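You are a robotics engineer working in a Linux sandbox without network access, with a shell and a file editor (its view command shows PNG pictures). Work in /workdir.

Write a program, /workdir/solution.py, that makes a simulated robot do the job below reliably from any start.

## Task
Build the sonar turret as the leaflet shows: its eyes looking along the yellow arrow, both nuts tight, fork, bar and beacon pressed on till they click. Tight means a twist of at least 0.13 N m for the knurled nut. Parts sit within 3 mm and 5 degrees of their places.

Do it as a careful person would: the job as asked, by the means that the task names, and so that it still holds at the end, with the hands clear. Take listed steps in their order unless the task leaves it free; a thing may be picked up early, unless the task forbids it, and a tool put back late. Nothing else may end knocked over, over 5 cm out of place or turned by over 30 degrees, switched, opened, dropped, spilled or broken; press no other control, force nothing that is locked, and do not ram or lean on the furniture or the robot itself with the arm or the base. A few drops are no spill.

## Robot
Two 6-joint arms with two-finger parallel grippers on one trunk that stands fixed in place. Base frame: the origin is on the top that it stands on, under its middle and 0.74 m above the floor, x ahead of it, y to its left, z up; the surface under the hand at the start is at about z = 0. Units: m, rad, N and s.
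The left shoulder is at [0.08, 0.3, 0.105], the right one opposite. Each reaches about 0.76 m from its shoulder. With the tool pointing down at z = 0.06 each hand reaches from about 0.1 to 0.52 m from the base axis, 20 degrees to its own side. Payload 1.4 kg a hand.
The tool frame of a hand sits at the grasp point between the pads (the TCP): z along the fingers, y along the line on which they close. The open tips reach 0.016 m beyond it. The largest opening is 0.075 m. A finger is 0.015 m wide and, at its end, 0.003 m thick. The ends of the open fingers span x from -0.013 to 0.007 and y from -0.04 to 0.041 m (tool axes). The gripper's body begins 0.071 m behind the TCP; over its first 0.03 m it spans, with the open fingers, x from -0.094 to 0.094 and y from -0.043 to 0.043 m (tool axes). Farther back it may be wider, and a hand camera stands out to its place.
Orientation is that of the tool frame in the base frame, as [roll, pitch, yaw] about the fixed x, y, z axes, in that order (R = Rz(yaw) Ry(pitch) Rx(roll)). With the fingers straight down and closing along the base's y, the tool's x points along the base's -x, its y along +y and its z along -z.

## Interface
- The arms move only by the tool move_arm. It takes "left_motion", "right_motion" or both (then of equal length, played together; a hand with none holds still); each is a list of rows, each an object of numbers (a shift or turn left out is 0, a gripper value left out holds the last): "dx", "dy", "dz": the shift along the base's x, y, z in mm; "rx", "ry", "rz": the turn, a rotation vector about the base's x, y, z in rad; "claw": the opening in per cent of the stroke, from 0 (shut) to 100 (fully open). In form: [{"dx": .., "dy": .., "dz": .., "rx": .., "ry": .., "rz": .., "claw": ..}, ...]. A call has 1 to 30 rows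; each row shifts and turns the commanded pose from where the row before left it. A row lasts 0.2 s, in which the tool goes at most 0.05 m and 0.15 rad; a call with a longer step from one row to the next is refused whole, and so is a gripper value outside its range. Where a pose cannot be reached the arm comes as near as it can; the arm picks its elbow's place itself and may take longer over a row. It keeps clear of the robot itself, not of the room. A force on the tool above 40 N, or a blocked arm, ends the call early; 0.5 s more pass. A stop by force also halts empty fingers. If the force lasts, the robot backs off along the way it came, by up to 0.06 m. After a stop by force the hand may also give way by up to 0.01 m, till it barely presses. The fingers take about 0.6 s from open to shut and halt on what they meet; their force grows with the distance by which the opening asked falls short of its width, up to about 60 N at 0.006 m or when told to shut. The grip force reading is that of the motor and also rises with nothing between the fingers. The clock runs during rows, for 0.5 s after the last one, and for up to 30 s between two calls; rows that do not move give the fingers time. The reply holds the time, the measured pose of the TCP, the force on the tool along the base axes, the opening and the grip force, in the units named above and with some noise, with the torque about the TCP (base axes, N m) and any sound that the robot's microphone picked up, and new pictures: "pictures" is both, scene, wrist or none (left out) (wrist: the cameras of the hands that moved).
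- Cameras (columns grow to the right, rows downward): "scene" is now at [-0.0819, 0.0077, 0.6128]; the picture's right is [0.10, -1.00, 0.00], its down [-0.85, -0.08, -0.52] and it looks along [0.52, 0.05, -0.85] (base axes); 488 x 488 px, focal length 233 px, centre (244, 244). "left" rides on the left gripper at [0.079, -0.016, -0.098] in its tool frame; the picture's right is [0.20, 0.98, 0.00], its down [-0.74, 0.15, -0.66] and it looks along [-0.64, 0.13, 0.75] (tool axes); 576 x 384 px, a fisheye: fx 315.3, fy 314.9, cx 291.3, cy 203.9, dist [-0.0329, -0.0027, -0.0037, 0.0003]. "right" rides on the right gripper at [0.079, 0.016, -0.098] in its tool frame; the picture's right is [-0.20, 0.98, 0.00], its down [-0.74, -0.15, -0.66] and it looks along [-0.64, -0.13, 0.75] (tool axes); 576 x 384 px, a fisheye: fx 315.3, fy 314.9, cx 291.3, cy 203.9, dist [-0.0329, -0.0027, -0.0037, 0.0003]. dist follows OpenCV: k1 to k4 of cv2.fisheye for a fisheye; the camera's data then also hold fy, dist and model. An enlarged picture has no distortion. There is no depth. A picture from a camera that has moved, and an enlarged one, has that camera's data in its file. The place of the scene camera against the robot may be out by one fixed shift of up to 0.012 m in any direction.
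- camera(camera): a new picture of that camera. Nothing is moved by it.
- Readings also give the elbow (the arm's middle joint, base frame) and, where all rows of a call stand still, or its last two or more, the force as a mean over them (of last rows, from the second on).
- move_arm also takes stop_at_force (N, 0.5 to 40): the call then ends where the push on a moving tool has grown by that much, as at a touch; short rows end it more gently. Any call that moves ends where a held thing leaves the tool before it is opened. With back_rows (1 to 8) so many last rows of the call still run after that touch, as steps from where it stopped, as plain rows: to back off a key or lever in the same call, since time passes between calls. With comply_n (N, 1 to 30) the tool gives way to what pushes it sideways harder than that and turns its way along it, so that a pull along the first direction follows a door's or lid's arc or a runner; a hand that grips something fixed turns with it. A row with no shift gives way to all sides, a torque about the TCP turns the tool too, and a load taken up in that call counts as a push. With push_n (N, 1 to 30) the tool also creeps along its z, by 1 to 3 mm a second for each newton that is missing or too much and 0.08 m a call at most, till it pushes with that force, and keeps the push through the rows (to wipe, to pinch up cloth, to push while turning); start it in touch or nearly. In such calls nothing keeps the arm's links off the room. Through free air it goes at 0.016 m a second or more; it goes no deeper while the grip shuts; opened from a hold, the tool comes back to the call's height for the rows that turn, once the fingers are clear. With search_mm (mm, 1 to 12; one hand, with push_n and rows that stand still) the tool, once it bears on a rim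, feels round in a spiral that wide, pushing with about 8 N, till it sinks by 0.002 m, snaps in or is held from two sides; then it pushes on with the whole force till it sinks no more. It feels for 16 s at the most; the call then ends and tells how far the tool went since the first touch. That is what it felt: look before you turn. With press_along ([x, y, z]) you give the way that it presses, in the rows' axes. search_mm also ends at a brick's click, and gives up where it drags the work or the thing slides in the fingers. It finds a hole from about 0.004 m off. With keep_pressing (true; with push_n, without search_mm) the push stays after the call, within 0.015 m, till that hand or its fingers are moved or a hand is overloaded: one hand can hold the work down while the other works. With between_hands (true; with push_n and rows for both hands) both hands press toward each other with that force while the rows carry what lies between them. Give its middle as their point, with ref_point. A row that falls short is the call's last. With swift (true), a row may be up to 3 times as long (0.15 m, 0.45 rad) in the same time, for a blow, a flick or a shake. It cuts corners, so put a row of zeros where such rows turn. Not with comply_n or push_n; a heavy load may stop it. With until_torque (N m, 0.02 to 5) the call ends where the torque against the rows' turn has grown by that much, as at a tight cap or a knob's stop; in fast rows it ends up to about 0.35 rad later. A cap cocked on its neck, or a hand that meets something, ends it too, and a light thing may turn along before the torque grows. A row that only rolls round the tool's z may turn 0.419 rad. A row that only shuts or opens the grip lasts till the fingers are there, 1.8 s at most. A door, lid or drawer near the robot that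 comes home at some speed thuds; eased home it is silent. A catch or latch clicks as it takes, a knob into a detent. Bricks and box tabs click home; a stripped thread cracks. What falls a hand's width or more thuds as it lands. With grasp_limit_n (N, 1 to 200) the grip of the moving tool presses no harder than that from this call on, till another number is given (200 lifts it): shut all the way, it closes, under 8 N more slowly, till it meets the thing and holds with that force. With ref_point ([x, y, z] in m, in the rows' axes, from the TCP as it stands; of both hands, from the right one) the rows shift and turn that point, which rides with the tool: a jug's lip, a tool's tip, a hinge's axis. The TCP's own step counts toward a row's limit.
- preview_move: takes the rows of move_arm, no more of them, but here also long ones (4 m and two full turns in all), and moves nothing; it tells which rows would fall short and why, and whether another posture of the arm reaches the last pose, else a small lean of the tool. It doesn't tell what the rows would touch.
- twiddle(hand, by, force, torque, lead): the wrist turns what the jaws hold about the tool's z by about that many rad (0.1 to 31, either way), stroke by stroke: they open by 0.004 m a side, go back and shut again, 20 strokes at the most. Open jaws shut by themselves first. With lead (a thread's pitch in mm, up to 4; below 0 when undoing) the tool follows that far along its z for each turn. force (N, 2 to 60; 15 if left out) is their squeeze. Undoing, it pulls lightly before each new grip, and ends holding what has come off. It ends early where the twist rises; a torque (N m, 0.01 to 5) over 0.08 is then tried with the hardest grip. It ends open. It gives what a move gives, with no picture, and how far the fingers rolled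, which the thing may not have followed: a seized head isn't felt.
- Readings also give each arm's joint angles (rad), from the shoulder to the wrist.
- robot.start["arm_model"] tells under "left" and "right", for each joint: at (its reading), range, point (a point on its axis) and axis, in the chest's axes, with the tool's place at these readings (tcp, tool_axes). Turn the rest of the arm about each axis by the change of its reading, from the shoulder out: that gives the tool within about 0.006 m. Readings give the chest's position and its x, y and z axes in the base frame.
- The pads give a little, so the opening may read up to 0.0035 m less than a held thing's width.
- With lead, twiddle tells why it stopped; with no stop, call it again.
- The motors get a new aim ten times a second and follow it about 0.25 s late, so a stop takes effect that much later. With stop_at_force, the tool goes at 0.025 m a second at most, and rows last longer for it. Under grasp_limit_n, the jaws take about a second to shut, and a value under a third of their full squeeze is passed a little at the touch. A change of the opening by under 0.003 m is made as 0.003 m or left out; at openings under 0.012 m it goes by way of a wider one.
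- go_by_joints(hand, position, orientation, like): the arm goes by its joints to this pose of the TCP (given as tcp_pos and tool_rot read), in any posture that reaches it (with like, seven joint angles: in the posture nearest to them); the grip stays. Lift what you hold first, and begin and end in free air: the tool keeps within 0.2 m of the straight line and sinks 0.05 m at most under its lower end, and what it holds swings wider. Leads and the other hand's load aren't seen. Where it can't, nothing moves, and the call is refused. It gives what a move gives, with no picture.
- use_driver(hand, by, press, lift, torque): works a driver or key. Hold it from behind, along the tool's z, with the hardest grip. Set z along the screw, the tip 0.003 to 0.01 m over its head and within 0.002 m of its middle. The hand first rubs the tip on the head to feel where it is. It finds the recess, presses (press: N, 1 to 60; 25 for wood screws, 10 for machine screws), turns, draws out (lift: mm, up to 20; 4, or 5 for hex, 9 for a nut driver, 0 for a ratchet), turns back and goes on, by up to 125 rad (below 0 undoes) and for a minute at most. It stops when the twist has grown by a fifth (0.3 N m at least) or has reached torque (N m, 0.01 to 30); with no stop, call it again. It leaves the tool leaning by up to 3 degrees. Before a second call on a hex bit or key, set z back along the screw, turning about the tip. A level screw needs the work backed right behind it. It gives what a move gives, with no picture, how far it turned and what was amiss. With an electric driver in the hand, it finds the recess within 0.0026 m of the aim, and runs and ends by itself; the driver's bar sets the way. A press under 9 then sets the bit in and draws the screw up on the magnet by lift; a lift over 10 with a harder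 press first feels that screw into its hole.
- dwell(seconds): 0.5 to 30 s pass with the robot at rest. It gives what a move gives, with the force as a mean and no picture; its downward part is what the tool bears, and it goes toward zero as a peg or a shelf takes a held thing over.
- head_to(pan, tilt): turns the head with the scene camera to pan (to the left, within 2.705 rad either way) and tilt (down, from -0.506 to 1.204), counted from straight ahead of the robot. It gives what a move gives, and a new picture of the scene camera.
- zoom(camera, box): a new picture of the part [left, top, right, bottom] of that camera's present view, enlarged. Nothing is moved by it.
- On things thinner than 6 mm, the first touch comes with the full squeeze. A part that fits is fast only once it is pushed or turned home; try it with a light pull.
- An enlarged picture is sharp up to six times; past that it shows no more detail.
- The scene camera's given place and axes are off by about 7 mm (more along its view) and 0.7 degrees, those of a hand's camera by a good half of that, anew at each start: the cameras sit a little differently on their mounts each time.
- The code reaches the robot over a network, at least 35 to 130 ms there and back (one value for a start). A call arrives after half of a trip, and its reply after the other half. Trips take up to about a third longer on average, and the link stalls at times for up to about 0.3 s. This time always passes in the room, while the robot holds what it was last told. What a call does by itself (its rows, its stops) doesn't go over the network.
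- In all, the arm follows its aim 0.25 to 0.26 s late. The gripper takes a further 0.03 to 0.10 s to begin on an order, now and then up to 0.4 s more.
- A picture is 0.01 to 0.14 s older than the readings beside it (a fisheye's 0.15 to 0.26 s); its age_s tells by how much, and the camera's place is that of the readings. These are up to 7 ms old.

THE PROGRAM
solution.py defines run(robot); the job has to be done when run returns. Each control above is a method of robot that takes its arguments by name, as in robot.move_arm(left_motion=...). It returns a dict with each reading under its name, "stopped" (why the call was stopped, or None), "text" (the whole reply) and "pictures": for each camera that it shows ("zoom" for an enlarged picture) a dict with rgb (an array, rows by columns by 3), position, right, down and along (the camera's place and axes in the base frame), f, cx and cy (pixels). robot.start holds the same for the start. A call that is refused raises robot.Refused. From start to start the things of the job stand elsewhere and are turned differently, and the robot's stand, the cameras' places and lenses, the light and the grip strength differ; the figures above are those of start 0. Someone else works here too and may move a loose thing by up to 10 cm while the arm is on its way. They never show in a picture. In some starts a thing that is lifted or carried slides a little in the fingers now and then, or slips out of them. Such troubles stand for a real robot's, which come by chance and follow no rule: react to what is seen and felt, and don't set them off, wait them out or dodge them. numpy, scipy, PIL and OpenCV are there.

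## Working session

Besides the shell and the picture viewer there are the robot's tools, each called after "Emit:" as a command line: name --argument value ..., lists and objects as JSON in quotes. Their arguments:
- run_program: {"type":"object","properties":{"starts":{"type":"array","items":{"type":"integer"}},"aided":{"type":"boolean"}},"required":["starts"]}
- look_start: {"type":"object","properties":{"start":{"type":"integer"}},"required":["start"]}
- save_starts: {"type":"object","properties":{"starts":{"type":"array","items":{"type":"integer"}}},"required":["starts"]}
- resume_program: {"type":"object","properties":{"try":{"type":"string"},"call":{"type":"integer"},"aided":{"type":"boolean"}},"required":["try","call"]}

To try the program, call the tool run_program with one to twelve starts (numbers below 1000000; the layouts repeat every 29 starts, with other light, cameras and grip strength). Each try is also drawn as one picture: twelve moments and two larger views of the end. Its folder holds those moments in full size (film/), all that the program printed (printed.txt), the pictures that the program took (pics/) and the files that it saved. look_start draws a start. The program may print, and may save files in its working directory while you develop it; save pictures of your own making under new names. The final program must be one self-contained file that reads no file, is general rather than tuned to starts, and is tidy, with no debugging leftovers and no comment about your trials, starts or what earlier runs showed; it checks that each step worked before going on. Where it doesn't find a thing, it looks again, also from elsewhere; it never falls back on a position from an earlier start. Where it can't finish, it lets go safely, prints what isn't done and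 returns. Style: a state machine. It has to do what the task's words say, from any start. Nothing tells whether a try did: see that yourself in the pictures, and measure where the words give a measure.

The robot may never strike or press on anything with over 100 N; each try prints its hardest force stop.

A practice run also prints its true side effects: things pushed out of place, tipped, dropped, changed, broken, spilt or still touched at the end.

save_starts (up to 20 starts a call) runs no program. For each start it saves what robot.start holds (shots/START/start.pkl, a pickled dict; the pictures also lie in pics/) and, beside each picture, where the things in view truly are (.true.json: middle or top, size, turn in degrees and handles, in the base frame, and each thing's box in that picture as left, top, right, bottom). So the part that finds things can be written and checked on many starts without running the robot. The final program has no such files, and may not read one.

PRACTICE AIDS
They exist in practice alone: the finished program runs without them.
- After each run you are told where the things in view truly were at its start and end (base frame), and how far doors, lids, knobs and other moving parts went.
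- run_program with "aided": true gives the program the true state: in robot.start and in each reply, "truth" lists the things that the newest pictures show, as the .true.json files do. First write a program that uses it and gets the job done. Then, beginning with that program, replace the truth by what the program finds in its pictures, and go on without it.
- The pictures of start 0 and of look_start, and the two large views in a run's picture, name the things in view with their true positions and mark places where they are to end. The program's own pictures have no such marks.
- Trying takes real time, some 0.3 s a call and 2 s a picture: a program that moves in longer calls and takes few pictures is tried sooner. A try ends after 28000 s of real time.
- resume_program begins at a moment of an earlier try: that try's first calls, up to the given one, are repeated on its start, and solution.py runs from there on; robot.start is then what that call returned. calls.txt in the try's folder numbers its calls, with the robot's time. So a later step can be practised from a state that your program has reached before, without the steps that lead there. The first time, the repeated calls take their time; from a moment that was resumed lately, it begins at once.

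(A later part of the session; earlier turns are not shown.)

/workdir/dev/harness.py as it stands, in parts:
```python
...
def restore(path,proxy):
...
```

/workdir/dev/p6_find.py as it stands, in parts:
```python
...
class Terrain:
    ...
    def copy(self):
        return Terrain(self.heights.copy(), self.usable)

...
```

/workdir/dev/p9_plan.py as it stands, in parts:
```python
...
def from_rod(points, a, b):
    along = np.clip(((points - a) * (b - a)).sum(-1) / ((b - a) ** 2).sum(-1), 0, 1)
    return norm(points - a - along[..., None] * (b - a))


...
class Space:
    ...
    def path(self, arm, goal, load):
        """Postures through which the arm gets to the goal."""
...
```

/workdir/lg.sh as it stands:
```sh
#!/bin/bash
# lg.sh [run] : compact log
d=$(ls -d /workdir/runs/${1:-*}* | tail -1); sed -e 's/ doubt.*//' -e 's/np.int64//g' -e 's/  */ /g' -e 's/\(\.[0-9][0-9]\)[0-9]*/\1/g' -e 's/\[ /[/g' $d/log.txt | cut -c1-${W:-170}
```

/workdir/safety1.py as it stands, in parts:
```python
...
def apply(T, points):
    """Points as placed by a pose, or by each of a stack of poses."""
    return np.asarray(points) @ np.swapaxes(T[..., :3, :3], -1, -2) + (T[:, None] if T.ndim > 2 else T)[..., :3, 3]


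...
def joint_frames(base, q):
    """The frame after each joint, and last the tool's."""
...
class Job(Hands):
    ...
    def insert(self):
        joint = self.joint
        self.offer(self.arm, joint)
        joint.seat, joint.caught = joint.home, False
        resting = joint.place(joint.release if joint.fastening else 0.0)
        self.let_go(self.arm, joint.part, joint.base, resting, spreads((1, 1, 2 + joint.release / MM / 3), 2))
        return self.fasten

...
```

Emit:
run_program --starts '[20,21,22,23,24,25,26,27]'

```text
start 20: the program ran to its end; ended at 904 s after 542 calls; force stops 0; side effects: none; picture: runs/058_start20/film.png
truly, at the start (base frame, m): turret foot middle [0.309, 0.108, 0.041], turned -135.0 degrees; blue pan servo middle [0.307, -0.013, 0.034], turned -121.0 degrees; clamp plate middle [0.458, 0.186, 0.025], turned -135.0 degrees; sonar sensor middle [0.137, 0.099, 0.008], turned 159.0 degrees; knurled nut middle [0.41, 0.288, 0.017], turned -85.0 degrees; knurled nut middle [0.233, 0.171, 0.008], turned -37.0 degrees; sensor fork middle [0.119, -0.027, 0.018], turned 97.0 degrees; top bar middle [0.317, 0.253, 0.017], turned -55.0 degrees; red beacon middle [0.186, 0.206, 0.009], turned 22.0 degrees; turret parts board middle [0.341, 0.077, 0.013], turned -135.0 degrees; leaflet middle [0.504, -0.087, 0.133], turned -135.0 degrees; teal club t-shirt middle [0.695, 0.439, 0.043], its own corners (two of the hem, then the upper outer ends) [[0.779, 0.532, 0.009], [0.692, 0.413, 0.002], [0.69, 0.582, 0.003], [0.797, 0.453, 0.001]], the middle of its top edge [0.583, 0.367, 0.011], 13% lying open
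truly, at the end (base frame, m): turret foot middle [0.309, 0.109, 0.041], turned -135.0 degrees; blue pan servo middle [0.316, 0.117, 0.049], turned -135.0 degrees; clamp plate middle [0.316, 0.117, 0.057], turned -135.0 degrees; sonar sensor middle [0.306, 0.113, 0.093], turned -134.0 degrees; knurled nut middle [0.288, 0.088, 0.065], turned 178.0 degrees; knurled nut middle [0.344, 0.145, 0.065], turned 19.0 degrees; sensor fork middle [0.309, 0.11, 0.089], turned 46.0 degrees; top bar middle [0.309, 0.11, 0.116], turned 46.0 degrees; red beacon middle [0.309, 0.11, 0.133], turned -27.0 degrees
the first nut withstood 0.33 N m
the second nut withstood 0.34 N m
The turret is built.

start 21: the program ran to its end; ended at 1100 s after 658 calls; force stops 0; side effects: none; picture: runs/058_start21/film.png
truly, at the start (base frame, m): turret foot middle [0.279, 0.338, 0.035], turned -157.0 degrees; blue pan servo middle [0.615, 0.253, 0.014], turned -23.0 degrees; clamp plate middle [0.444, 0.256, 0.025], turned -136.0 degrees; sonar sensor middle [0.325, -0.005, 0.022], turned 44.0 degrees; knurled nut middle [0.482, 0.23, 0.017], turned -15.0 degrees; knurled nut middle [0.24, 0.228, 0.017], turned 35.0 degrees; sensor fork middle [0.145, 0.175, 0.016], turned 136.0 degrees; top bar middle [0.393, 0.153, 0.019], turned -148.0 degrees; red beacon middle [0.132, -0.057, 0.009], turned 101.0 degrees; turret parts board middle [0.326, 0.148, 0.013], turned -136.0 degrees; leaflet middle [0.487, -0.018, 0.133], turned -136.0 degrees; teal club t-shirt middle [0.66, 0.474, 0.043], its own corners (two of the hem, then the upper outer ends) [[0.743, 0.567, 0.009], [0.657, 0.449, 0.002], [0.654, 0.618, 0.003], [0.762, 0.488, 0.001]], the middle of its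 top edge [0.548, 0.403, 0.011], 13% lying open
truly, at the end (base frame, m): turret foot middle [0.304, 0.417, 0.03], turned -152.0 degrees; blue pan servo middle [0.312, 0.422, 0.038], turned -152.0 degrees; clamp plate middle [0.313, 0.422, 0.046], turned -152.0 degrees; sonar sensor middle [0.301, 0.421, 0.082], turned -150.0 degrees; knurled nut middle [0.348, 0.441, 0.054], turned -27.0 degrees; knurled nut middle [0.277, 0.403, 0.054], turned 26.0 degrees; sensor fork middle [0.304, 0.417, 0.078], turned 30.0 degrees; top bar middle [0.304, 0.417, 0.105], turned -150.0 degrees; red beacon middle [0.304, 0.417, 0.122], turned 164.0 degrees
measure: the left arm fell short
fetch: no free way for the left arm
fetch: no free way for the left arm
deliver: the left arm was stopped: stopped in row 5 (left hand): the held thing left the tool; the commanded pose is now the measured one
the first nut withstood 0.42 N m
the second nut withstood 0.33 N m
fetch: the fingers do not get round the fork
fetch: the fingers do not get round the fork
The turret is built.

start 22: the program ran to its end; ended at 1082 s after 661 calls; force stops 0; side effects: none; picture: runs/058_start22/film.png
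truly, at the start (base frame, m): turret foot middle [0.309, 0.108, 0.041], turned -135.0 degrees; blue pan servo middle [0.233, 0.194, 0.023], turned 117.0 degrees; clamp plate middle [0.458, 0.186, 0.025], turned -135.0 degrees; sonar sensor middle [0.31, 0.21, 0.022], turned 6.0 degrees; knurled nut middle [0.351, -0.04, 0.017], turned 128.0 degrees; sensor fork middle [0.147, 0.024, 0.018], turned -64.0 degrees; top bar middle [0.143, 0.117, 0.008], turned 91.0 degrees; red beacon middle [0.145, -0.055, 0.02], turned -104.0 degrees; turret parts board middle [0.341, 0.077, 0.013], turned -135.0 degrees; leaflet middle [0.504, -0.087, 0.133], turned -135.0 degrees; teal club t-shirt middle [0.695, 0.439, 0.043], its own corners (two of the hem, then the upper outer ends) [[0.779, 0.532, 0.009], [0.692, 0.413, 0.002], [0.69, 0.582, 0.003], [0.797, 0.453, 0.001]], the middle of its top edge [0.583, 0.367, 0.011], 13% lying open
truly, at the end (base frame, m): turret foot middle [0.324, 0.355, 0.03], turned -152.0 degrees; blue pan servo middle [0.333, 0.36, 0.038], turned -152.0 degrees; clamp plate middle [0.334, 0.36, 0.046], turned -152.0 degrees; sonar sensor middle [0.322, 0.359, 0.082], turned -151.0 degrees; knurled nut middle [0.297, 0.341, 0.054], turned 31.0 degrees; knurled nut middle [0.368, 0.379, 0.054], turned 38.0 degrees; sensor fork middle [0.324, 0.355, 0.078], turned 29.0 degrees; top bar middle [0.324, 0.355, 0.105], turned -151.0 degrees; red beacon middle [0.324, 0.355, 0.122], turned -143.0 degrees
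the first nut withstood 0.34 N m
insert: the second nut does not go in
the second nut withstood 0.31 N m
The turret is built.

start 23: the program ran to its end; ended at 1111 s after 655 calls; force stops 0; side effects: none; picture: runs/058_start23/film.png
truly, at the start (base frame, m): turret foot middle [0.246, 0.279, 0.035], turned 113.0 degrees; blue pan servo middle [0.226, 0.093, 0.034], turned 78.0 degrees; clamp plate middle [0.447, 0.216, 0.025], turned -135.0 degrees; sonar sensor middle [0.146, 0.12, 0.016], turned 136.0 degrees; knurled nut middle [0.266, 0.05, 0.017], turned -112.0 degrees; knurled nut middle [0.577, 0.211, 0.017], turned 15.0 degrees; sensor fork middle [0.199, -0.083, 0.018], turned 120.0 degrees; top bar middle [0.373, 0.169, 0.019], turned -42.0 degrees; red beacon middle [0.421, 0.09, 0.02], turned 164.0 degrees; turret parts board middle [0.33, 0.107, 0.013], turned -135.0 degrees; leaflet middle [0.492, -0.058, 0.133], turned -135.0 degrees; teal club t-shirt middle [0.695, 0.439, 0.043], its own corners (two of the hem, then the upper outer ends) [[0.779, 0.532, 0.009], [0.692, 0.413, 0.002], [0.69, 0.582, 0.003], [0.797, 0.453, 0.001]], the middle of its top edge [0.583, 0.367, 0.011], 13% lying open
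truly, at the end (base frame, m): turret foot middle [0.325, 0.4, 0.03], turned -151.0 degrees; blue pan servo middle [0.333, 0.404, 0.038], turned -151.0 degrees; clamp plate middle [0.333, 0.404, 0.046], turned -151.0 degrees; sonar sensor middle [0.322, 0.404, 0.082], turned -150.0 degrees; knurled nut middle [0.298, 0.385, 0.054], turned -161.0 degrees; knurled nut middle [0.369, 0.423, 0.054], turned -5.0 degrees; sensor fork middle [0.324, 0.399, 0.078], turned 30.0 degrees; top bar middle [0.324, 0.399, 0.105], turned 30.0 degrees; red beacon middle [0.324, 0.399, 0.122], turned -84.0 degrees
the first nut withstood 0.29 N m
the second nut withstood 0.33 N m
insert: the fork does not go in
The turret is built.

start 24: the program ran to its end; ended at 900 s after 560 calls; force stops 0; side effects: none; picture: runs/058_start24/film.png
truly, at the start (base frame, m): turret foot middle [0.309, 0.108, 0.041], turned -135.0 degrees; blue pan servo middle [0.555, 0.173, 0.034], turned -93.0 degrees; clamp plate middle [0.458, 0.186, 0.025], turned -135.0 degrees; sonar sensor middle [0.159, 0.213, 0.008], turned 178.0 degrees; knurled nut middle [0.339, 0.237, 0.017], turned 13.0 degrees; knurled nut middle [0.461, 0.057, 0.017], turned 117.0 degrees; sensor fork middle [0.221, 0.192, 0.013], turned 114.0 degrees; top bar middle [0.207, 0.114, 0.019], turned -134.0 degrees; red beacon middle [0.059, -0.063, 0.009], turned 8.0 degrees; turret parts board middle [0.341, 0.077, 0.013], turned -135.0 degrees; leaflet middle [0.504, -0.087, 0.133], turned -135.0 degrees; teal club t-shirt middle [0.695, 0.439, 0.043], its own corners (two of the hem, then the upper outer ends) [[0.779, 0.532, 0.009], [0.692, 0.413, 0.002], [0.69, 0.582, 0.003], [0.797,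 0.453, 0.001]], the middle of its top edge [0.583, 0.367, 0.011], 13% lying open
truly, at the end (base frame, m): turret foot middle [0.31, 0.109, 0.041], turned -134.0 degrees; blue pan servo middle [0.316, 0.117, 0.049], turned -134.0 degrees; clamp plate middle [0.316, 0.117, 0.057], turned -134.0 degrees; sonar sensor middle [0.306, 0.113, 0.093], turned -134.0 degrees; knurled nut middle [0.345, 0.145, 0.065], turned -44.0 degrees; knurled nut middle [0.289, 0.088, 0.065], turned -22.0 degrees; sensor fork middle [0.309, 0.109, 0.089], turned 46.0 degrees; top bar middle [0.309, 0.109, 0.116], turned 46.0 degrees; red beacon middle [0.309, 0.109, 0.133], turned 149.0 degrees
the first nut withstood 0.35 N m
the second nut withstood 0.23 N m
The turret is built.

start 25: the program ran to its end; ended at 990 s after 588 calls; force stops 0; side effects: none; picture: runs/058_start25/film.png
truly, at the start (base frame, m): turret foot middle [0.352, 0.123, 0.041], turned -137.0 degrees; blue pan servo middle [0.45, 0.254, 0.034], turned -67.0 degrees; clamp plate middle [0.503, 0.196, 0.025], turned -137.0 degrees; sonar sensor middle [0.256, 0.072, 0.022], turned 149.0 degrees; knurled nut middle [0.516, 0.269, 0.017], turned -54.0 degrees; knurled nut middle [0.235, 0.173, 0.006], turned 87.0 degrees; sensor fork middle [0.118, -0.101, 0.007], turned 117.0 degrees; top bar middle [0.266, -0.059, 0.019], turned -137.0 degrees; red beacon middle [0.338, 0.227, 0.02], turned 163.0 degrees; turret parts board middle [0.382, 0.091, 0.013], turned -137.0 degrees; leaflet middle [0.539, -0.079, 0.133], turned -137.0 degrees; teal club t-shirt middle [0.695, 0.439, 0.043], its own corners (two of the hem, then the upper outer ends) [[0.779, 0.532, 0.009],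 [0.692, 0.413, 0.002], [0.69, 0.582, 0.003], [0.797, 0.453, 0.001]], the middle of its top edge [0.583, 0.367, 0.011], 13% lying open
truly, at the end (base frame, m): turret foot middle [0.339, 0.358, 0.03], turned -135.0 degrees; blue pan servo middle [0.346, 0.365, 0.038], turned -135.0 degrees; clamp plate middle [0.345, 0.365, 0.046], turned -135.0 degrees; sonar sensor middle [0.336, 0.362, 0.082], turned -135.0 degrees; knurled nut middle [0.374, 0.393, 0.054], turned -83.0 degrees; knurled nut middle [0.318, 0.336, 0.054], turned -80.0 degrees; sensor fork middle [0.339, 0.358, 0.078], turned 45.0 degrees; top bar middle [0.339, 0.358, 0.105], turned 45.0 degrees; red beacon middle [0.339, 0.358, 0.122], turned 160.0 degrees
the first nut withstood 0.33 N m
the second nut withstood 0.31 N m
The turret is built.

start 26: the program ran to its end; ended at 1137 s after 691 calls; force stops 0; side effects: none; picture: runs/058_start26/film.png
truly, at the start (base frame, m): turret foot middle [0.307, 0.117, 0.041], turned -134.0 degrees; blue pan servo middle [0.434, 0.267, 0.034], turned -115.0 degrees; clamp plate middle [0.454, 0.198, 0.025], turned -134.0 degrees; sonar sensor middle [0.249, -0.129, 0.022], turned 99.0 degrees; knurled nut middle [0.642, 0.228, 0.006], turned 74.0 degrees; knurled nut middle [0.524, 0.204, 0.017], turned 149.0 degrees; sensor fork middle [0.324, 0.233, 0.018], turned 41.0 degrees; top bar middle [0.135, -0.051, 0.019], turned -161.0 degrees; red beacon middle [0.227, 0.203, 0.009], turned -30.0 degrees; turret parts board middle [0.34, 0.086, 0.013], turned -134.0 degrees; leaflet middle [0.507, -0.074, 0.133], turned -134.0 degrees; teal club t-shirt middle [0.695, 0.439, 0.043], its own corners (two of the hem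, then the upper outer ends) [[0.779, 0.532, 0.009], [0.692, 0.413, 0.002], [0.69, 0.582, 0.003], [0.797, 0.453, 0.001]], the middle of its top edge [0.583, 0.367, 0.011], 13% lying open
truly, at the end (base frame, m): turret foot middle [0.317, 0.396, 0.03], turned -136.0 degrees; blue pan servo middle [0.324, 0.403, 0.038], turned -136.0 degrees; clamp plate middle [0.325, 0.404, 0.046], turned -136.0 degrees; sonar sensor middle [0.314, 0.4, 0.082], turned -135.0 degrees; knurled nut middle [0.296, 0.375, 0.054], turned 50.0 degrees; knurled nut middle [0.353, 0.431, 0.054], turned 142.0 degrees; sensor fork middle [0.317, 0.396, 0.078], turned 45.0 degrees; top bar middle [0.317, 0.396, 0.105], turned 45.0 degrees; red beacon middle [0.317, 0.396, 0.122], turned 15.0 degrees
deliver: the left arm was stopped: stopped in row 4 (left hand): the held thing left the tool; the commanded pose is now the measured one
the first nut withstood 0.33 N m
the second nut withstood 0.40 N m
insert: the fork is not seen in the fingers
deliver: the left arm was stopped: stopped in row 5 (left hand): the held thing left the tool; the commanded pose is now the measured one
finish: the left arm fell short
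The turret is built.

start 27: the program ran to its end; ended at 935 s after 582 calls; force stops 0; side effects: none; picture: runs/058_start27/film.png
truly, at the start (base frame, m): turret foot middle [0.309, 0.108, 0.041], turned -135.0 degrees; blue pan servo middle [0.383, 0.307, 0.034], turned 61.0 degrees; clamp plate middle [0.458, 0.186, 0.025], turned -135.0 degrees; sonar sensor middle [0.188, 0.0, 0.022], turned -129.0 degrees; knurled nut middle [0.448, 0.044, 0.017], turned -49.0 degrees; knurled nut middle [0.206, 0.117, 0.017], turned -142.0 degrees; sensor fork middle [0.265, 0.252, 0.007], turned 154.0 degrees; top bar middle [0.113, -0.034, 0.019], turned -119.0 degrees; red beacon middle [0.365, -0.02, 0.02], turned -175.0 degrees; turret parts board middle [0.341, 0.077, 0.013], turned -135.0 degrees; leaflet middle [0.504, -0.087, 0.133], turned -135.0 degrees; teal club t-shirt middle [0.695, 0.439, 0.043], its own corners (two of the hem, then the upper outer ends) [[0.779, 0.532, 0.009], [0.692, 0.413, 0.002], [0.69, 0.582, 0.003], [0.797, 0.453, 0.001]], the middle of its top edge [0.583, 0.367, 0.011], 13% lying open
truly, at the end (base frame, m): turret foot middle [0.31, 0.109, 0.041], turned -135.0 degrees; blue pan servo middle [0.317, 0.116, 0.049], turned -135.0 degrees; clamp plate middle [0.317, 0.116, 0.057], turned -135.0 degrees; sonar sensor middle [0.307, 0.112, 0.093], turned -135.0 degrees; knurled nut middle [0.345, 0.144, 0.065], turned -168.0 degrees; knurled nut middle [0.289, 0.087, 0.065], turned -171.0 degrees; sensor fork middle [0.31, 0.109, 0.089], turned 45.0 degrees; top bar middle [0.31, 0.109, 0.116], turned 45.0 degrees; red beacon middle [0.31, 0.109, 0.133], turned -162.0 degrees
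the first nut withstood 0.27 N m
the second nut withstood 0.29 N m
The turret is built.
```

```bash
cd /workdir; W=330 ./lg.sh 058_start21 | grep -v 'see \|twist' | awk '/== fetch the plate/{exit} 1' | grep -v 'find \(plate\|nut\|fork\|bar\|beacon\|sensor\)' | head -50; W=400 ./lg.sh 058_start26 | tail -5; grep -h 'meet\|short' runs/058_start2[16]/motion.txt | sed -e 's/  */ /g' | cut -c1-130 | head
```

```text
[0] == wake the servo t=0 cpu=0
[11] find foot [267. 335. 12.] up[-0.04 0. 1. ] yaw -154
[11] find servo [596. 233. 20.] up[-0.01 -0.95 -0.3 ] yaw -23
[11] == measure the servo t=8 cpu=7
[26] PRINT measure: the left arm fell short
[26] == recover the servo t=42 cpu=10
[27] checkpoint servo
[27] == settle the servo t=43 cpu=10
[30] identify foot True [268. 334. 11.] up[-0.04 0.07 1. ] yaw -156
[36] shut 27.0/27.2
[38] set_down foot [289. 415. 3.] up[0. 0. 1.] yaw -150 toolz [-0. 0. -1.]
[46] identify foot True [291. 416. 3.] up[0.01 -0. 1. ] yaw -150
[46] == settle the servo t=69 cpu=12
[46] == fetch the servo t=69 cpu=13
[46] plan 9.56 left (20, 44) toolz [0.35 -0.43 -0.83] stops 108
[47] PRINT fetch: no free way for the left arm
[47] == recover the servo t=72 cpu=15
[49] == fetch the servo t=75 cpu=15
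[49] plan 12.56 left (20, 44) toolz [0.35 -0.43 -0.83] stops 108
[49] PRINT fetch: no free way for the left arm
[49] == recover the servo t=75 cpu=17
[51] == fetch the servo t=79 cpu=17
[51] plan 15.56 left (20, 44) toolz [0.35 -0.43 -0.83] stops 108
[53] identify servo True [595. 233. 20.] up[-0. -0.95 -0.31] yaw -23
[59] shut 37.4/36.6
[60] == deliver the servo t=91 cpu=19
[61] set_down servo [288. 130. 21.] up[-0. -1. 0.] yaw 30 toolz [0.49 0.17 -0.85]
[62] move_arm {} stopped in row 5 (left hand): the held thing left the tool; the commanded pose is now the measured one []
[62] PRINT deliver: the left arm was stopped: stopped in row 5 (left hand): the held thing left the tool; the commanded pose is now the measured one
[62] == recover the servo t=94 cpu=20
[64] == search the servo t=96 cpu=20
[73] find servo [566. 233. 21.] up[0. 1. 0.02] yaw 11
[73] == fetch the servo t=100 cpu=22
[73] plan 9.69 left (9, 15) toolz [0.08 -0.39 -0.92] stops 108
[76] identify servo True [565. 233. 21.] up[0. 1. 0.01] yaw 12
[82] shut 53.1/54.0
[83] == deliver the servo t=119 cpu=25
[84] set_down servo [276. 127. 21.] up[-0. 1. 0.] yaw 180 toolz [0.01 0.39 -0.92]
[93] identify servo True [275. 128. 22.] up[-0. 1. 0.01] yaw 180
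[93] == fetch the servo t=137 cpu=26
[93] plan 4.66 left (13, 6) toolz [0. -0.7 -0.71] stops 0
[96] identify servo True [276. 127. 22.] up[0. 1. -0.01] yaw 179
[103] shut 53.1/54.0
[104] == deliver the servo t=151 cpu=27
[107] == insert the servo t=157 cpu=27
[107] offer toolz [-0.33 0.61 -0.72] q [-0.02 0.44 0.23 1.36 0.61 0.83]
[109] inspect True [0.45 1.2 27.9 0.1 -0.38 -0.17]
[112] wiggle [0.19 1.08 10.04 0.59 -0.09 0.19]
[113] inspect True [0.05 0.52 9.84 0.55 -0.11 0.29]
[114] wiggle [-0.1 0.44 0.58 0.52 0.16 0.13]
[689] PRINT finish: the left arm fell short
[689] == recover None t=1134 cpu=64
[690] == finish None t=1135 cpu=64
[691] PRINT The turret is built.
[691] END 1136.6
[462] l n4 t798.3 q [-0.21 -0.66 0.9 1.29 -0.32 -1.09] off [-5.3 12.1 50.9 4.3 5.4 2.2] w69.9 F [-0.2, 0.3, 1.1] ["left hand out o
[463] l n4 t799.2 q [-0.21 -0.66 0.9 1.29 -0.32 -1.09] off [-5.3 12.2 51. 4.3 5.4 2.2] w69.9 F [0.5, 1.5, 0.2] ["left hand out of 
[465] l n9 t800.2 q [-0.21 -0.66 0.9 1.29 -0.32 -1.09] off [-6.4 13.4 56.6 4.4 5.4 2.2] w69.9 F [-0.3, 0.9, 0.5] ["left hand out o
[466] l n10 t801.1 q [-0.21 -0.66 0.9 1.29 -0.32 -1.09] off [-7.6 14.6 62.3 4.4 5.3 2.2] w69.9 F [-0.1, 1.2, 0.6] ["left hand out 
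[467] l n10 t801.9 q [-0.21 -0.66 0.9 1.29 -0.32 -1.09] off [-7.6 14.5 62.3 4.4 5.3 2.2] w69.9 F [0.8, -0.3, 0.3] ["left hand out 
[473] l n2 t815.5 q [-0.35 -0.66 1.07 1.12 -0.69 1.99] off [18.2 -1.5 3.1 0.6 -2.5 1.5] w69.9 F [1.7, 2.0, 11.1] ["left hand out o
[474] l n2 t816.3 q [-0.35 -0.65 1.07 1.12 -0.69 1.99] off [17.9 -1.6 3.1 0.7 -2.4 1.5] w69.9 F [2.1, 3.0, 9.5] ["left hand out of
[476] l n4 t817.4 q [-0.36 -0.66 1.08 1.12 -0.69 1.99] off [16.6 -0.5 9. 0.7 -2.6 1.5] w69.9 F [1.2, 2.1, 8.8] ["left hand out of 
[477] l n4 t818.2 q [-0.35 -0.66 1.07 1.12 -0.69 1.99] off [15.4 0.6 14.7 0.6 -2.5 1.5] w69.9 F [1.0, 3.1, 9.0] ["left hand out of
[478] l n4 t819.1 q [-0.35 -0.66 1.08 1.12 -0.69 1.99] off [15.2 0.5 14.7 0.5 -2.6 1.5] w69.9 F [1.6, 2.3, 8.6] ["left hand out of
```

```bash
cd /workdir; m(){ awk -F'[][]' -v a=$2 -v b=$3 '$2>=a && $2<=b' runs/$1/motion.txt | sed -e 's/  */ /g' -e 's/"[a-z]* joints allow[^"]*"//' | cut -c1-${4:-330}; }; declare -f m > m.sh; m 058_start21 22 27; echo; m 058_start26 687 691; echo; m 058_start26 461 463 600; echo;  W=200 ./lg.sh 058_start26 | grep -v 'see \|twist' | awk -F'[][]' '$2>=440 && $2<=530' | cut -c1-150 | grep -v 'out of reach'
```

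```text
[23] l n15 t35.8 q [-0.26 -0.41 0.67 1.24 0.2 1.79] off [ 0.7 2. -2.1 -0.4 0.3 0.3] w60.0 F [-0.9, 0.9, -0.9] []
[24] l n1 t36.6 q [-0.26 -0.41 0.67 1.24 0.2 1.79] off [0. 0. 0. 0. 0. 0.] w60.0 F [-1.2, 0.9, -0.4] []
[26] l n22 t42.3 q [ 0.01 -0.17 -1.21 1.39 -0.02 0. ] off [-2.1 -0.7 3. 0.1 0.2 -0.4] w60.0 F [0.4, -0.4, -1.1] []
[27] l n2 t43.4 q [ 0.01 -0.17 -1.21 1.39 -0.02 0. ] off [ 0. 0. 0. 0. -0. -0.] w60.0 F [0.2, -0.4, -0.6] []

[687] l n3 t1130.4 q [ 0.36 0.04 0. 1.37 -0.03 0.07] off [-1. -1.1 -1. -0.3 -0.4 0.4] w1.3 F [-1.5, -0.4, -1.3] []
[689] l n13 t1134.3 q [-0.01 -0.14 -1.27 1.41 0.01 -0. ] off [ 0.6 -0.4 4.9 -0. 0. 0. ] w1.3 F [-0.4, -2.1, -0.3] []
[690] l n2 t1135.3 q [ 0. -0.13 -1.3 1.42 -0. -0. ] off [-0.4 0.1 0.2 0. -0. -0.1] w1.3 F [-0.4, -0.7, -0.4] []
[691] l n2 t1136.6 q [ 0.01 -0.25 -1.05 1.3 -0.01 -0. ] off [ 2.2 0.7 -1.2 -0. 0.4 -0. ] w1.3 F [0.2, -1.0, -0.1] []

[461] l n16 t783.5 q [0.41 0.38 0.03 1.16 0.01 0.03] off [-2.1 -0.8 1.9 0. -0. 0.4] w18.7 F [-2.6, 0.2, 1.3] []
[462] l n16 t787.3 q [0.29 0.17 0.3 1.09 0. 1.71] off [ 1.5 3.3 2.7 0.8 -1.1 0.4] w18.7 F [2.1, 0.7, 2.9] []
[463] l n4 t788.8 q [0.29 0.17 0.3 1.09 0.01 1.71] off [-0.3 0.4 0.1 0.3 -0.1 -0.1] w18.7 F [0.8, 0.3, 2.1] []

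[440] move_arm {'until_torque': 0.22} None []
[441] move_arm {'until_torque': 0.22} None []
[446] inspect True [0.14 -0.17 2.83 0.54 -0.24 0. ]
[451] move_arm {'until_torque': 0.22} None []
[452] move_arm {'until_torque': 0.22} None []
[457] inspect True [0.13 -0.15 2.44 0.62 -0.22 0. ]
[461] move_arm {'until_torque': 0.22} None []
[462] move_arm {'until_torque': 0.22} None []
[467] inspect True [0.11 -0.15 1.91 0.66 -0.24 0. ]
[472] move_arm {'until_torque': 0.22} None []
[473] move_arm {'until_torque': 0.22} None []
[478] inspect True [0.1 -0.13 1.51 0.73 -0.25 0. ]
[482] move_arm {'until_torque': 0.22} None []
[483] move_arm {'until_torque': 0.22} None []
[488] inspect True [0.08 -0.12 1.03 0.76 -0.19 0. ]
[492] move_arm {'until_torque': 0.22} None []
[493] move_arm {'until_torque': 0.22} stopped in row 6 (left hand): the torque grew by the amount asked; the commanded pose is now the measured one []
[497] inspect True [0.14 -0.4 0.01 0.73 -0.15 0. ]
[508] PRINT the second nut withstood 0.40 N m
[509] inspect True [0.2 -0.48 0.23 0.72 -0.13 0. ]
[510] inspect True [0.04 -0.48 -0.06 0.02 0.03 -0. ]
[510] checkpoint fork
[510] == fetch the fork t=873 cpu=44
[510] plan 4.41 left (3, 39) toolz [-0.29 0.34 -0.89] stops 0
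[513] identify fork True [297. 248. 21.] up[-0. 1. -0.08] yaw 40
[518] shut 57.0/57.8
[519] == deliver the fork t=885 cpu=45
[522] == insert the fork t=891 cpu=45
[522] offer toolz [0.64 -0.65 -0.4 ] q [0.91 0.08 0.52 1.28 -1.15 1.88]
[524] inspect False [0.25 0.69 15.53 0.17 -0.25 -0.52]
[524] PRINT insert: the fork is not seen in the fingers
[524] == recover the fork t=892 cpu=46
[526] == deliver the fork t=895 cpu=46
[530] == insert the fork t=898 cpu=47
[530] offer toolz [0.64 -0.66 -0.4 ] q [0.91 0.08 0.49 1.33 -1.15 1.89]
```

```bash
cd /workdir; . ./m.sh; m 058_start21 459 463 520; m 058_start21 471 474 520; W=200 ./lg.sh 058_start21 | grep -v 'see \|twist' | awk -F'[][]' '$2>=455 && $2<=520' | cut -c1-150 | grep -v 'out of reach'
```

```text
[462] l n4 t798.3 q [-0.21 -0.66 0.9 1.29 -0.32 -1.09] off [-5.3 12.1 50.9 4.3 5.4 2.2] w69.9 F [-0.2, 0.3, 1.1] ["left hand out of reach, approached as far as the arm can: row 1 (row 1: the arm would meet the robot's body; short by 0.016 m and 0.035 rad)", ]
[463] l n4 t799.2 q [-0.21 -0.66 0.9 1.29 -0.32 -1.09] off [-5.3 12.2 51. 4.3 5.4 2.2] w69.9 F [0.5, 1.5, 0.2] ["left hand out of reach, approached as far as the arm can: row 1 (row 1: the arm would meet the robot's body; short by 0.017 m and 0.035 rad)", ]
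[471] l n31 t814.3 q [-0.36 -0.65 1.07 1.12 -0.68 1.99] off [16. 1.5 13.4 1.1 -1.9 1.6] w69.9 F [1.9, 2.6, 8.8] []
[473] l n2 t815.5 q [-0.35 -0.66 1.07 1.12 -0.69 1.99] off [18.2 -1.5 3.1 0.6 -2.5 1.5] w69.9 F [1.7, 2.0, 11.1] ["left hand out of reach, approached as far as the arm can: row 1 (row 1: the arm would meet the robot's body; short by 0.019 m and 0.052 rad)", ]
[474] l n2 t816.3 q [-0.35 -0.65 1.07 1.12 -0.69 1.99] off [17.9 -1.6 3.1 0.7 -2.4 1.5] w69.9 F [2.1, 3.0, 9.5] ["left hand out of reach, approached as far as the arm can: row 1 (row 1: the arm would meet the robot's body; short by 0.02 m and 0.052 rad)", ]
[455] inspect True [-0.12 0.11 -0.56 0.6 0.28 -0. ]
[456] inspect True [0.37 -0.02 -0.08 0.05 -0.01 0. ]
[456] checkpoint fork
[456] == fetch the fork t=789 cpu=48
[456] plan 8.28 left (2, 37) toolz [-0.02 -0.28 -0.96] stops 36
[460] find fork [116. 152. 18.] up[-0.27 0.96 -0.08] yaw 136
[461] identify fork True [116. 153. 19.] up[-0.29 0.95 -0.08] yaw 136
[467] PRINT fetch: the fingers do not get round the fork
[467] == recover the fork t=802 cpu=50
[469] == fetch the fork t=805 cpu=50
[469] plan 12.08 left (4, 8) toolz [-0.22 -0.58 -0.79] stops 36
[472] identify fork True [116. 153. 19.] up[-0.29 0.95 -0.08] yaw 136
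[478] PRINT fetch: the fingers do not get round the fork
[478] == recover the fork t=819 cpu=52
[480] == fetch the fork t=821 cpu=52
[480] plan 12.52 left (6, 39) toolz [-0.14 -0.51 -0.85] stops 36
[485] identify fork True [116. 152. 22.] up[-0.22 0.96 -0.18] yaw 137
[491] shut 57.1/57.8
[492] == deliver the fork t=840 cpu=54
[493] set_down fork [204. -50. 20.] up[0. 1. -0.07] yaw 150 toolz [-0.22 -0.4 -0.89]
[500] identify fork True [204. -51. 21.] up[0. 1. -0.08] yaw 150
[500] == fetch the fork t=850 cpu=55
[500] plan 3.41 left (4, 6) toolz [-0.38 -0.66 -0.65] stops 0
[505] find fork [205. -51. 20.] up[0.01 1. -0.05] yaw 149
[506] identify fork True [204. -51. 19.] up[-0. 1. -0.03] yaw 150
[511] shut 57.1/57.8
[512] == deliver the fork t=869 cpu=58
[516] == insert the fork t=878 cpu=59
[516] offer toolz [0.34 -0.64 -0.69] q [1. 0.38 0.24 1.44 -0.73 -0.93]
[518] inspect True [0.97 1.7 15.87 -0.03 -0.43 -0.42]
```

```bash
cd /workdir; cat > dev/t6.py <<'E'
import sys,os;sys.path.insert(0,'/workdir/dev');os.chdir('/tmp')
from watch import *
job=restore('/workdir/runs/058_start21/ck_456*',None);arm=job.left
for q in ([-0.21,-0.66,0.9,1.29,-0.32,-1.09],[-0.35,-0.66,1.07,1.12,-0.69,1.99]):
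    q=np.array([q]);frames=joint_frames(arm.base,q);balls=BALLS[:,:3].copy();balls[-1,1]=arm.camera.local[1,3];balls=apply(frames[-1],balls)
    rods=RODS+[(*frames[1:3,:,None,:3,3],0.048)]
    print(frames[-1][0,:3,3]);print(np.array([from_rod(balls,a,b)-r-BALLS[:,3] for a,b,r in rods])[[0,1,2,-1],0]*1e3)
E
OMP_NUM_THREADS=1 python dev/t6.py; . ./m.sh; m 058_start21 455 471 200; W=200 ./lg.sh 058_start21 | awk -F'[][]' '$2>=456 && $2<=471' | grep 'move_arm' | cut -c1-250
```

```text
[0.14 0.19 0.09]
[[196.81 201.93 250.4  141.62]
 [ 60.45  31.13  70.82 133.25]
 [ 47.51  62.63 118.66 145.89]
 [ 52.55  10.69  46.63 107.24]]
[0.16 0.18 0.04]
[[189.89 172.13 193.82 322.15]
 [ 80.21  26.17  46.31  85.95]
 [ 43.14  30.52  81.17 106.34]
 [ 80.91  11.42  23.86  77.31]]
[457] l n1 t791.7 q [ 0.42 0.36 -0.02 1.24 -0.04 0.39] off [-0.5 -0.1 2.1 0. -0.2 -0.2] w69.9 F [-0.8, -0.4, -0.3] []
[458] l n19 t796.5 q [-0.21 -0.66 0.88 1.32 -0.32 -1.09] off [ 0.3 3.2 1.3 0.5 -0. -0.2] w69.9 F [-0.5, 2.3, -1.5] []
[462] l n4 t798.3 q [-0.21 -0.66 0.9 1.29 -0.32 -1.09] off [-5.3 12.1 50.9 4.3 5.4 2.2] w69.9 F [-0.2, 0.3, 1.1] ["left hand out of reach, approached as far as the arm can: row 1 (row 1: the arm would
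[463] l n4 t799.2 q [-0.21 -0.66 0.9 1.29 -0.32 -1.09] off [-5.3 12.2 51. 4.3 5.4 2.2] w69.9 F [0.5, 1.5, 0.2] ["left hand out of reach, approached as far as the arm can: row 1 (row 1: the arm would m
[465] l n9 t800.2 q [-0.21 -0.66 0.9 1.29 -0.32 -1.09] off [-6.4 13.4 56.6 4.4 5.4 2.2] w69.9 F [-0.3, 0.9, 0.5] ["left hand out of reach, approached as far as the arm can: row 1 (row 1: the arm would
[466] l n10 t801.1 q [-0.21 -0.66 0.9 1.29 -0.32 -1.09] off [-7.6 14.6 62.3 4.4 5.3 2.2] w69.9 F [-0.1, 1.2, 0.6] ["left hand out of reach, approached as far as the arm can: row 1 (row 1: the arm woul
[467] l n10 t801.9 q [-0.21 -0.66 0.9 1.29 -0.32 -1.09] off [-7.6 14.5 62.3 4.4 5.3 2.2] w69.9 F [0.8, -0.3, 0.3] ["left hand out of reach, approached as far as the arm can: row 1 (row 1: the arm woul
[468] l n2 t803.0 q [-0.21 -0.66 0.9 1.29 -0.32 -1.09] off [0. 0. 0. 0. 0. 0.] w69.9 F [-0.2, 0.0, 0.0] []
[469] l n6 t804.9 q [-0.17 -0.67 0.71 1.5 -0.32 -1.05] off [-0.9 0.2 -0.6 0.1 -0.2 -0. ] w69.9 F [0.2, -0.2, -0.9] []
[471] l n31 t814.3 q [-0.36 -0.65 1.07 1.12 -0.68 1.99] off [16. 1.5 13.4 1.1 -1.9 1.6] w69.9 F [1.9, 2.6, 8.8] []
[462] move_arm {} None ["left hand out of reach, approached as far as the arm can: row 1 (row 1: the arm would meet the robot's body; short by 0.01 m and 0.03 rad)"]
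[463] move_arm {} None ["left hand out of reach, approached as far as the arm can: row 1 (row 1: the arm would meet the robot's body; short by 0.01 m and 0.03 rad)"]
[465] move_arm {} None ["left hand out of reach, approached as far as the arm can: row 1 (row 1: the arm would meet the robot's body; short by 0.00 m and 0.01 rad)"]
[466] move_arm {} None ["left hand out of reach, approached as far as the arm can: row 1 (row 1: the arm would meet the robot's body; short by 0.00 m and 0.01 rad)"]
[467] move_arm {} None ["left hand out of reach, approached as far as the arm can: row 1 (row 1: the arm would meet the robot's body; short by 0.00 m and 0.01 rad)"]
[470] move_arm {} None ["left hand out of reach, approached as far as the arm can: row 30 (row 30: the arm would meet the robot's body; short by 0.00 m and 0.01 rad)"]
```

```bash
cd /workdir; cat runs/05[3-8]*/motion.txt | sed -e 's/.* q \[//' -e 's/\].*//' | awk '$2<-0.6' | sort -k2,2n | uniq | head -20; ls runs/050_start3 runs/050_start7; grep -h "would meet" runs/0[45]*/log.txt | sed -e 's/.*would meet//' -e 's/;.*//' | sort | uniq -c
```

```text
 0.26 -1.09  1.26  0.11 -0.09  0.07
 0.27 -1.09  1.25  0.11 -0.1   0.07
 0.27 -1.09  1.29  0.07 -0.1   0.06
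 0.27 -1.09  1.29  0.08 -0.1   0.06
 0.27 -1.08  1.22  0.12 -0.1   0.07
 0.28 -1.06  1.15  0.19 -0.11  0.06
-0.34 -0.98  1.02  0.49 -0.19  0.04
-0.34 -0.98  1.02  0.49 -0.2   0.05
-0.35 -0.98  1.02  0.49 -0.19  0.05
-0.35 -0.98  1.03  0.48 -0.2   0.05
-0.35 -0.97  0.99  0.52 -0.19  0.05
-0.36 -0.97  0.98  0.52 -0.18  0.04
-0.33 -0.96  0.96  0.54 -0.21  0.05
-0.34 -0.96  0.98  0.52 -0.2   0.05
-0.35 -0.96  0.96  0.53 -0.19  0.03
-0.35 -0.96  0.98  0.52 -0.19  0.04
-0.06 -0.94  1.07  0.31 -0.16  0.03
-0.06 -0.93  1.07  0.3  -0.16  0.03
-0.32 -0.93  0.88  0.59 -0.21  0.06
-0.39 -0.93  0.93  0.54 -0.15  0.01
runs/050_start3:
calls.txt
film
film.png
pics
printed.txt
probe.pkl
solution.py

runs/050_start7:
calls.txt
film
film.png
pics
printed.txt
probe.pkl
solution.py
     18  the other arm
     67  the robot's body
```

```bash
cd /workdir; for s in 22 23; do W=200 ./lg.sh 058_start$s | grep -B62 -A22 'does not go in' | grep -v 'see \|twist' | cut -c1-130; echo; done
```

```text
[324] == insert the second nut t=511 cpu=50
[324] offer toolz [0.81 0.22 -0.55] q [0.24 -0.48 1.06 -0.01 0.04 0.04]
[326] inspect True [-0.57 -0.41 19.56 0.08 0.24 -0. ]
[329] wiggle [3.62 -2.76 5.14 0.02 -0.75 0. ]
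[330] inspect True [2.66 -2.67 5.39 0.24 -0.63 0. ]
[333] inspect True [5.56 -4.1 8.69 -1.37 -2.49 0. ]
[336] wiggle [-0.31 -1.26 10.02 0.04 0.52 -0. ]
[337] inspect True [-0.29 -0.26 10.99 0.37 0.27 -0. ]
[339] inspect True [-0.49 -0.61 19.84 0.52 -0.14 0. ]
[342] wiggle [-1.75 -2.83 7.05 -0.52 -0.04 0. ]
[343] inspect True [-2.72 -3.26 7.95 -0.64 0.26 0. ]
[346] inspect True [0.28 0.7 19.76 0. -0.37 0. ]
[349] wiggle [-2.04 -0.44 6.31 -0.12 0.47 0. ]
[350] inspect True [-3.1 0.16 8.1 -0.12 0.97 0. ]
[355] inspect True [-3.96 1.47 22.1 0.19 0.53 -0. ]
[358] wiggle [2.13 -6.31 4.32 -0.64 -0.95 0. ]
[359] inspect True [1.84 -6.27 4.61 -0.72 -0.93 0. ]
[362] inspect True [6.9 -1.23 10.67 -0.99 -2.17 0. ]
[365] wiggle [-11.35 8.26 29.31 2.37 4.77 -0. ]
[368] inspect True [-13.12 2.6 28.79 1.81 5.03 -0. ]
[369] PRINT insert: the second nut does not go in
[369] == recover the second nut t=587 cpu=54
[371] == deliver the second nut t=590 cpu=54
[374] == insert the second nut t=591 cpu=55
[374] offer toolz [0.82 0.19 -0.54] q [0.25 -0.5 1.07 -0.01 -0.01 0.05]
[376] inspect True [1.05 -0.81 19.05 -0.24 -0.46 0. ]
[379] wiggle [-0.44 -0.94 5.45 -0.31 -0.21 0. ]
[380] inspect True [-0.57 -0.5 6.14 0.04 -0.3 0. ]
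[383] == fasten the second nut t=606 cpu=55
[384] inspect True [0.03 -0.69 4.89 0.47 2.02 -0. ]

[428] inspect True [0.9 0.4 15.49 -0.29 -0.16 -0.07]
[431] wiggle [-0.3 0.57 4.12 0.23 0.29 0.36]
[432] inspect True [-0.43 0.35 4.21 0.08 0.52 0.5 ]
[433] wiggle [-0.58 0.6 3.91 0.12 0.03 0.14]
[434] wiggle [-0.61 0.66 4.06 0.2 -0.38 0.28]
[436] inspect True [-0.23 0.74 14.34 -0.15 -0.31 0.1 ]
[439] wiggle [-0.27 -0.3 4.06 0.58 0.25 0.42]
[440] inspect True [-0.18 0.28 4.63 0.87 0.31 0.38]
[443] inspect True [-0.57 -1.93 15.32 -0.66 0.2 -0.09]
[446] wiggle [-0.31 1.1 4.27 0.59 -0.08 0.22]
[447] inspect True [-0.55 0.84 4.38 0.56 -0.07 0.31]
[448] wiggle [-0.45 0.56 4.18 0.65 -0.21 0.01]
[449] wiggle [-0.8 0.57 4.23 0.78 -0.47 0.04]
[452] inspect True [-0.54 0.32 16.45 0.13 0.13 -0.01]
[455] wiggle [-0.23 0.64 4.13 0.32 0.12 0.11]
[456] inspect True [-0.32 0.41 4.24 0.35 0.17 0.18]
[457] wiggle [-0.34 0.13 4.36 0.71 -0.08 0.44]
[458] wiggle [-0.46 0.37 4.36 0.71 -0.28 0.51]
[461] inspect True [-0.53 -0.59 16.71 -0.09 -0.01 -0.02]
[464] wiggle [-0.05 0.02 4.06 0.55 0.65 0.37]
[465] inspect True [-0.1 0.29 4.49 0.63 0.68 0.42]
[467] inspect True [0.12 0.16 14.33 0.44 0.14 0.21]
[470] wiggle [-0.26 0.46 3.98 0.57 -0.06 0.47]
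[471] inspect True [-0.2 0.24 4.18 0.6 -0.09 0.57]
[472] wiggle [-0.69 0.52 4.35 0.79 -0.55 0.67]
[473] wiggle [-0.62 0.66 4.11 0.91 -0.54 0.5 ]
[474] PRINT insert: the fork does not go in
[474] == recover the fork t=814 cpu=40
[476] == deliver the fork t=816 cpu=40
[479] == insert the fork t=818 cpu=41
[479] offer toolz [0.38 -0.69 -0.62] q [0.99 0.38 0.31 1.37 -0.81 -0.92]
[481] inspect True [0.59 -1.07 15.04 -0.28 -0.21 -0.17]
[484] wiggle [-0.47 1.26 4.05 0.21 0.04 0.3 ]
[485] inspect True [-0.39 0.95 4.08 0.24 0.03 0.31]
[486] wiggle [-0.35 1.35 4.04 0.21 -0.28 0.01]
[487] wiggle [-0.46 1.33 4.13 0.21 -0.38 0.16]
[490] inspect True [0.51 1.91 16.65 0.34 -0.07 -0.29]
```

```bash
cd /workdir; . ./m.sh; m 058_start22 325 341 140; for p in fork bar beacon 'first nut' 'second nut' servo plate sensor; do echo -n "$p: "; for d in runs/05[2578]*; do [ -f $d/log.txt ] && sed -e 's/  */ /g' -e 's/\[ /[/g' $d/log.txt | awk -v p="== fasten the $p" 'index($0,p){f=1} f&&/inspect/{print $6; exit}'; done | awk '{printf "%.1f ", $1}'; echo; done
```

```text
[325] l n2 t512.2 q [ 0.25 -0.45 1.07 -0.05 0.03 0.04] off [ 0.4 0.4 0.1 0.1 -0.3 0.2] w18.6 F [-0.1, -0.9, 0.2] []
[327] l n2 t513.4 q [ 0.25 -0.44 1.07 -0.06 0.02 0.05] off [ 1.1 0.3 1.2 -0.1 0.1 -0.4] w18.6 F [0.2, -0.8, 1.5] []
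[328] l n2 t515.0 q [ 0.25 -0.44 1.09 -0.07 0.03 0.04] off [-0.4 -0.3 -1.6 -0.1 -0. 0.1] w18.6 F [0.1, 0.4, 0.3] []
[329] l n29 t521.4 q [ 0.26 -0.44 1.11 -0.09 0.02 0.04] off [ 5. 3. 10.9 0.4 -2.4 0.4] w18.6 F [-1.8, -0.4, 4.1] []
[331] l n9 t524.1 q [ 0.25 -0.44 1.08 -0.02 0.04 0.04] off [ -8.1 3.3 -13.3 -0.4 2.4 1.4] w18.6 F [1.6, 1.6, -4.9] []
[332] l n4 t525.5 q [ 0.24 -0.45 1.07 -0.01 0.04 0.05] off [-7.4 -0.3 -9.9 -0.2 2.5 0.4] w18.6 F [1.8, 1.4, -6.2] []
[334] l n3 t527.0 q [ 0.23 -0.47 1.09 -0.07 0.03 0.04] off [ 3.3 -1.9 4.9 0.4 -1. -1.1] w18.6 F [-0.3, 0.9, -2.8] []
[335] l n2 t528.0 q [ 0.24 -0.48 1.08 -0.09 0.02 0.04] off [ 9.5 -1.8 15.7 0.1 -3.4 -1.2] w18.6 F [-0.7, -0.2, -0.1] []
[336] l n29 t534.4 q [ 0.23 -0.45 1.11 -0.1 0.06 0.03] off [10. 3.8 16.2 1. -3.7 0.8] w18.6 F [-1.1, -1.6, 1.9] []
[338] l n9 t537.1 q [ 0.24 -0.47 1.08 -0.05 0.05 0.03] off [-0.1 1. 0.4 -0.3 -0.3 0.5] w18.6 F [0.9, 0.2, -1.4] []
[340] l n2 t538.4 q [ 0.23 -0.47 1.09 -0.07 0.06 0.04] off [ 1. 0. 3. 0.2 -0.4 0.1] w18.6 F [0.5, -0.6, 0.3] []
[341] l n2 t539.4 q [ 0.24 -0.46 1.1 -0.07 0.05 0.04] off [-0.1 -0. -0.9 -0. 0.2 -0.2] w18.6 F [-0.4, -0.6, -0.6] []
fork: 3.1 2.6 3.0 1.8 1.4 2.8 1.5 1.8 1.4 1.3 1.6 1.5 3.1 3.9 3.7 1.4 1.9 1.6 1.4 
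bar: 1.0 1.2 1.2 1.1 1.2 0.5 1.0 0.9 1.1 1.5 0.9 0.7 0.7 0.8 1.3 0.9 0.5 0.8 
beacon: 1.2 1.1 1.2 1.3 1.4 0.2 0.5 1.1 1.1 1.1 1.4 0.5 1.1 1.0 1.1 1.2 1.0 1.1 
first nut: 5.6 5.1 5.0 5.2 5.3 4.1 5.0 5.4 5.9 5.1 4.8 5.1 5.2 4.9 5.2 5.2 5.3 4.8 4.8 5.7 5.0 
second nut: 5.5 5.0 4.8 5.4 4.9 5.6 5.3 5.4 5.4 4.9 5.3 5.1 5.8 5.2 4.9 5.1 5.0 5.3 5.1 4.9 
servo: 0.6 0.0 -0.0 1.0 0.8 1.0 0.8 0.3 0.6 0.7 -0.1 0.8 0.4 0.4 0.6 0.6 0.7 -0.0 0.4 0.8 0.3 
plate: 0.5 -0.1 0.6 1.2 1.0 1.5 0.7 1.6 1.1 0.8 0.5 0.8 0.6 1.8 1.5 1.3 1.2 0.7 0.9 1.8 1.1 
sensor: 1.1 0.0 0.2 -0.0 0.0 0.1 -0.5 0.2 0.3 0.1 0.4 0.1 0.1 0.1 -0.1 0.3 0.4 0.3 
```

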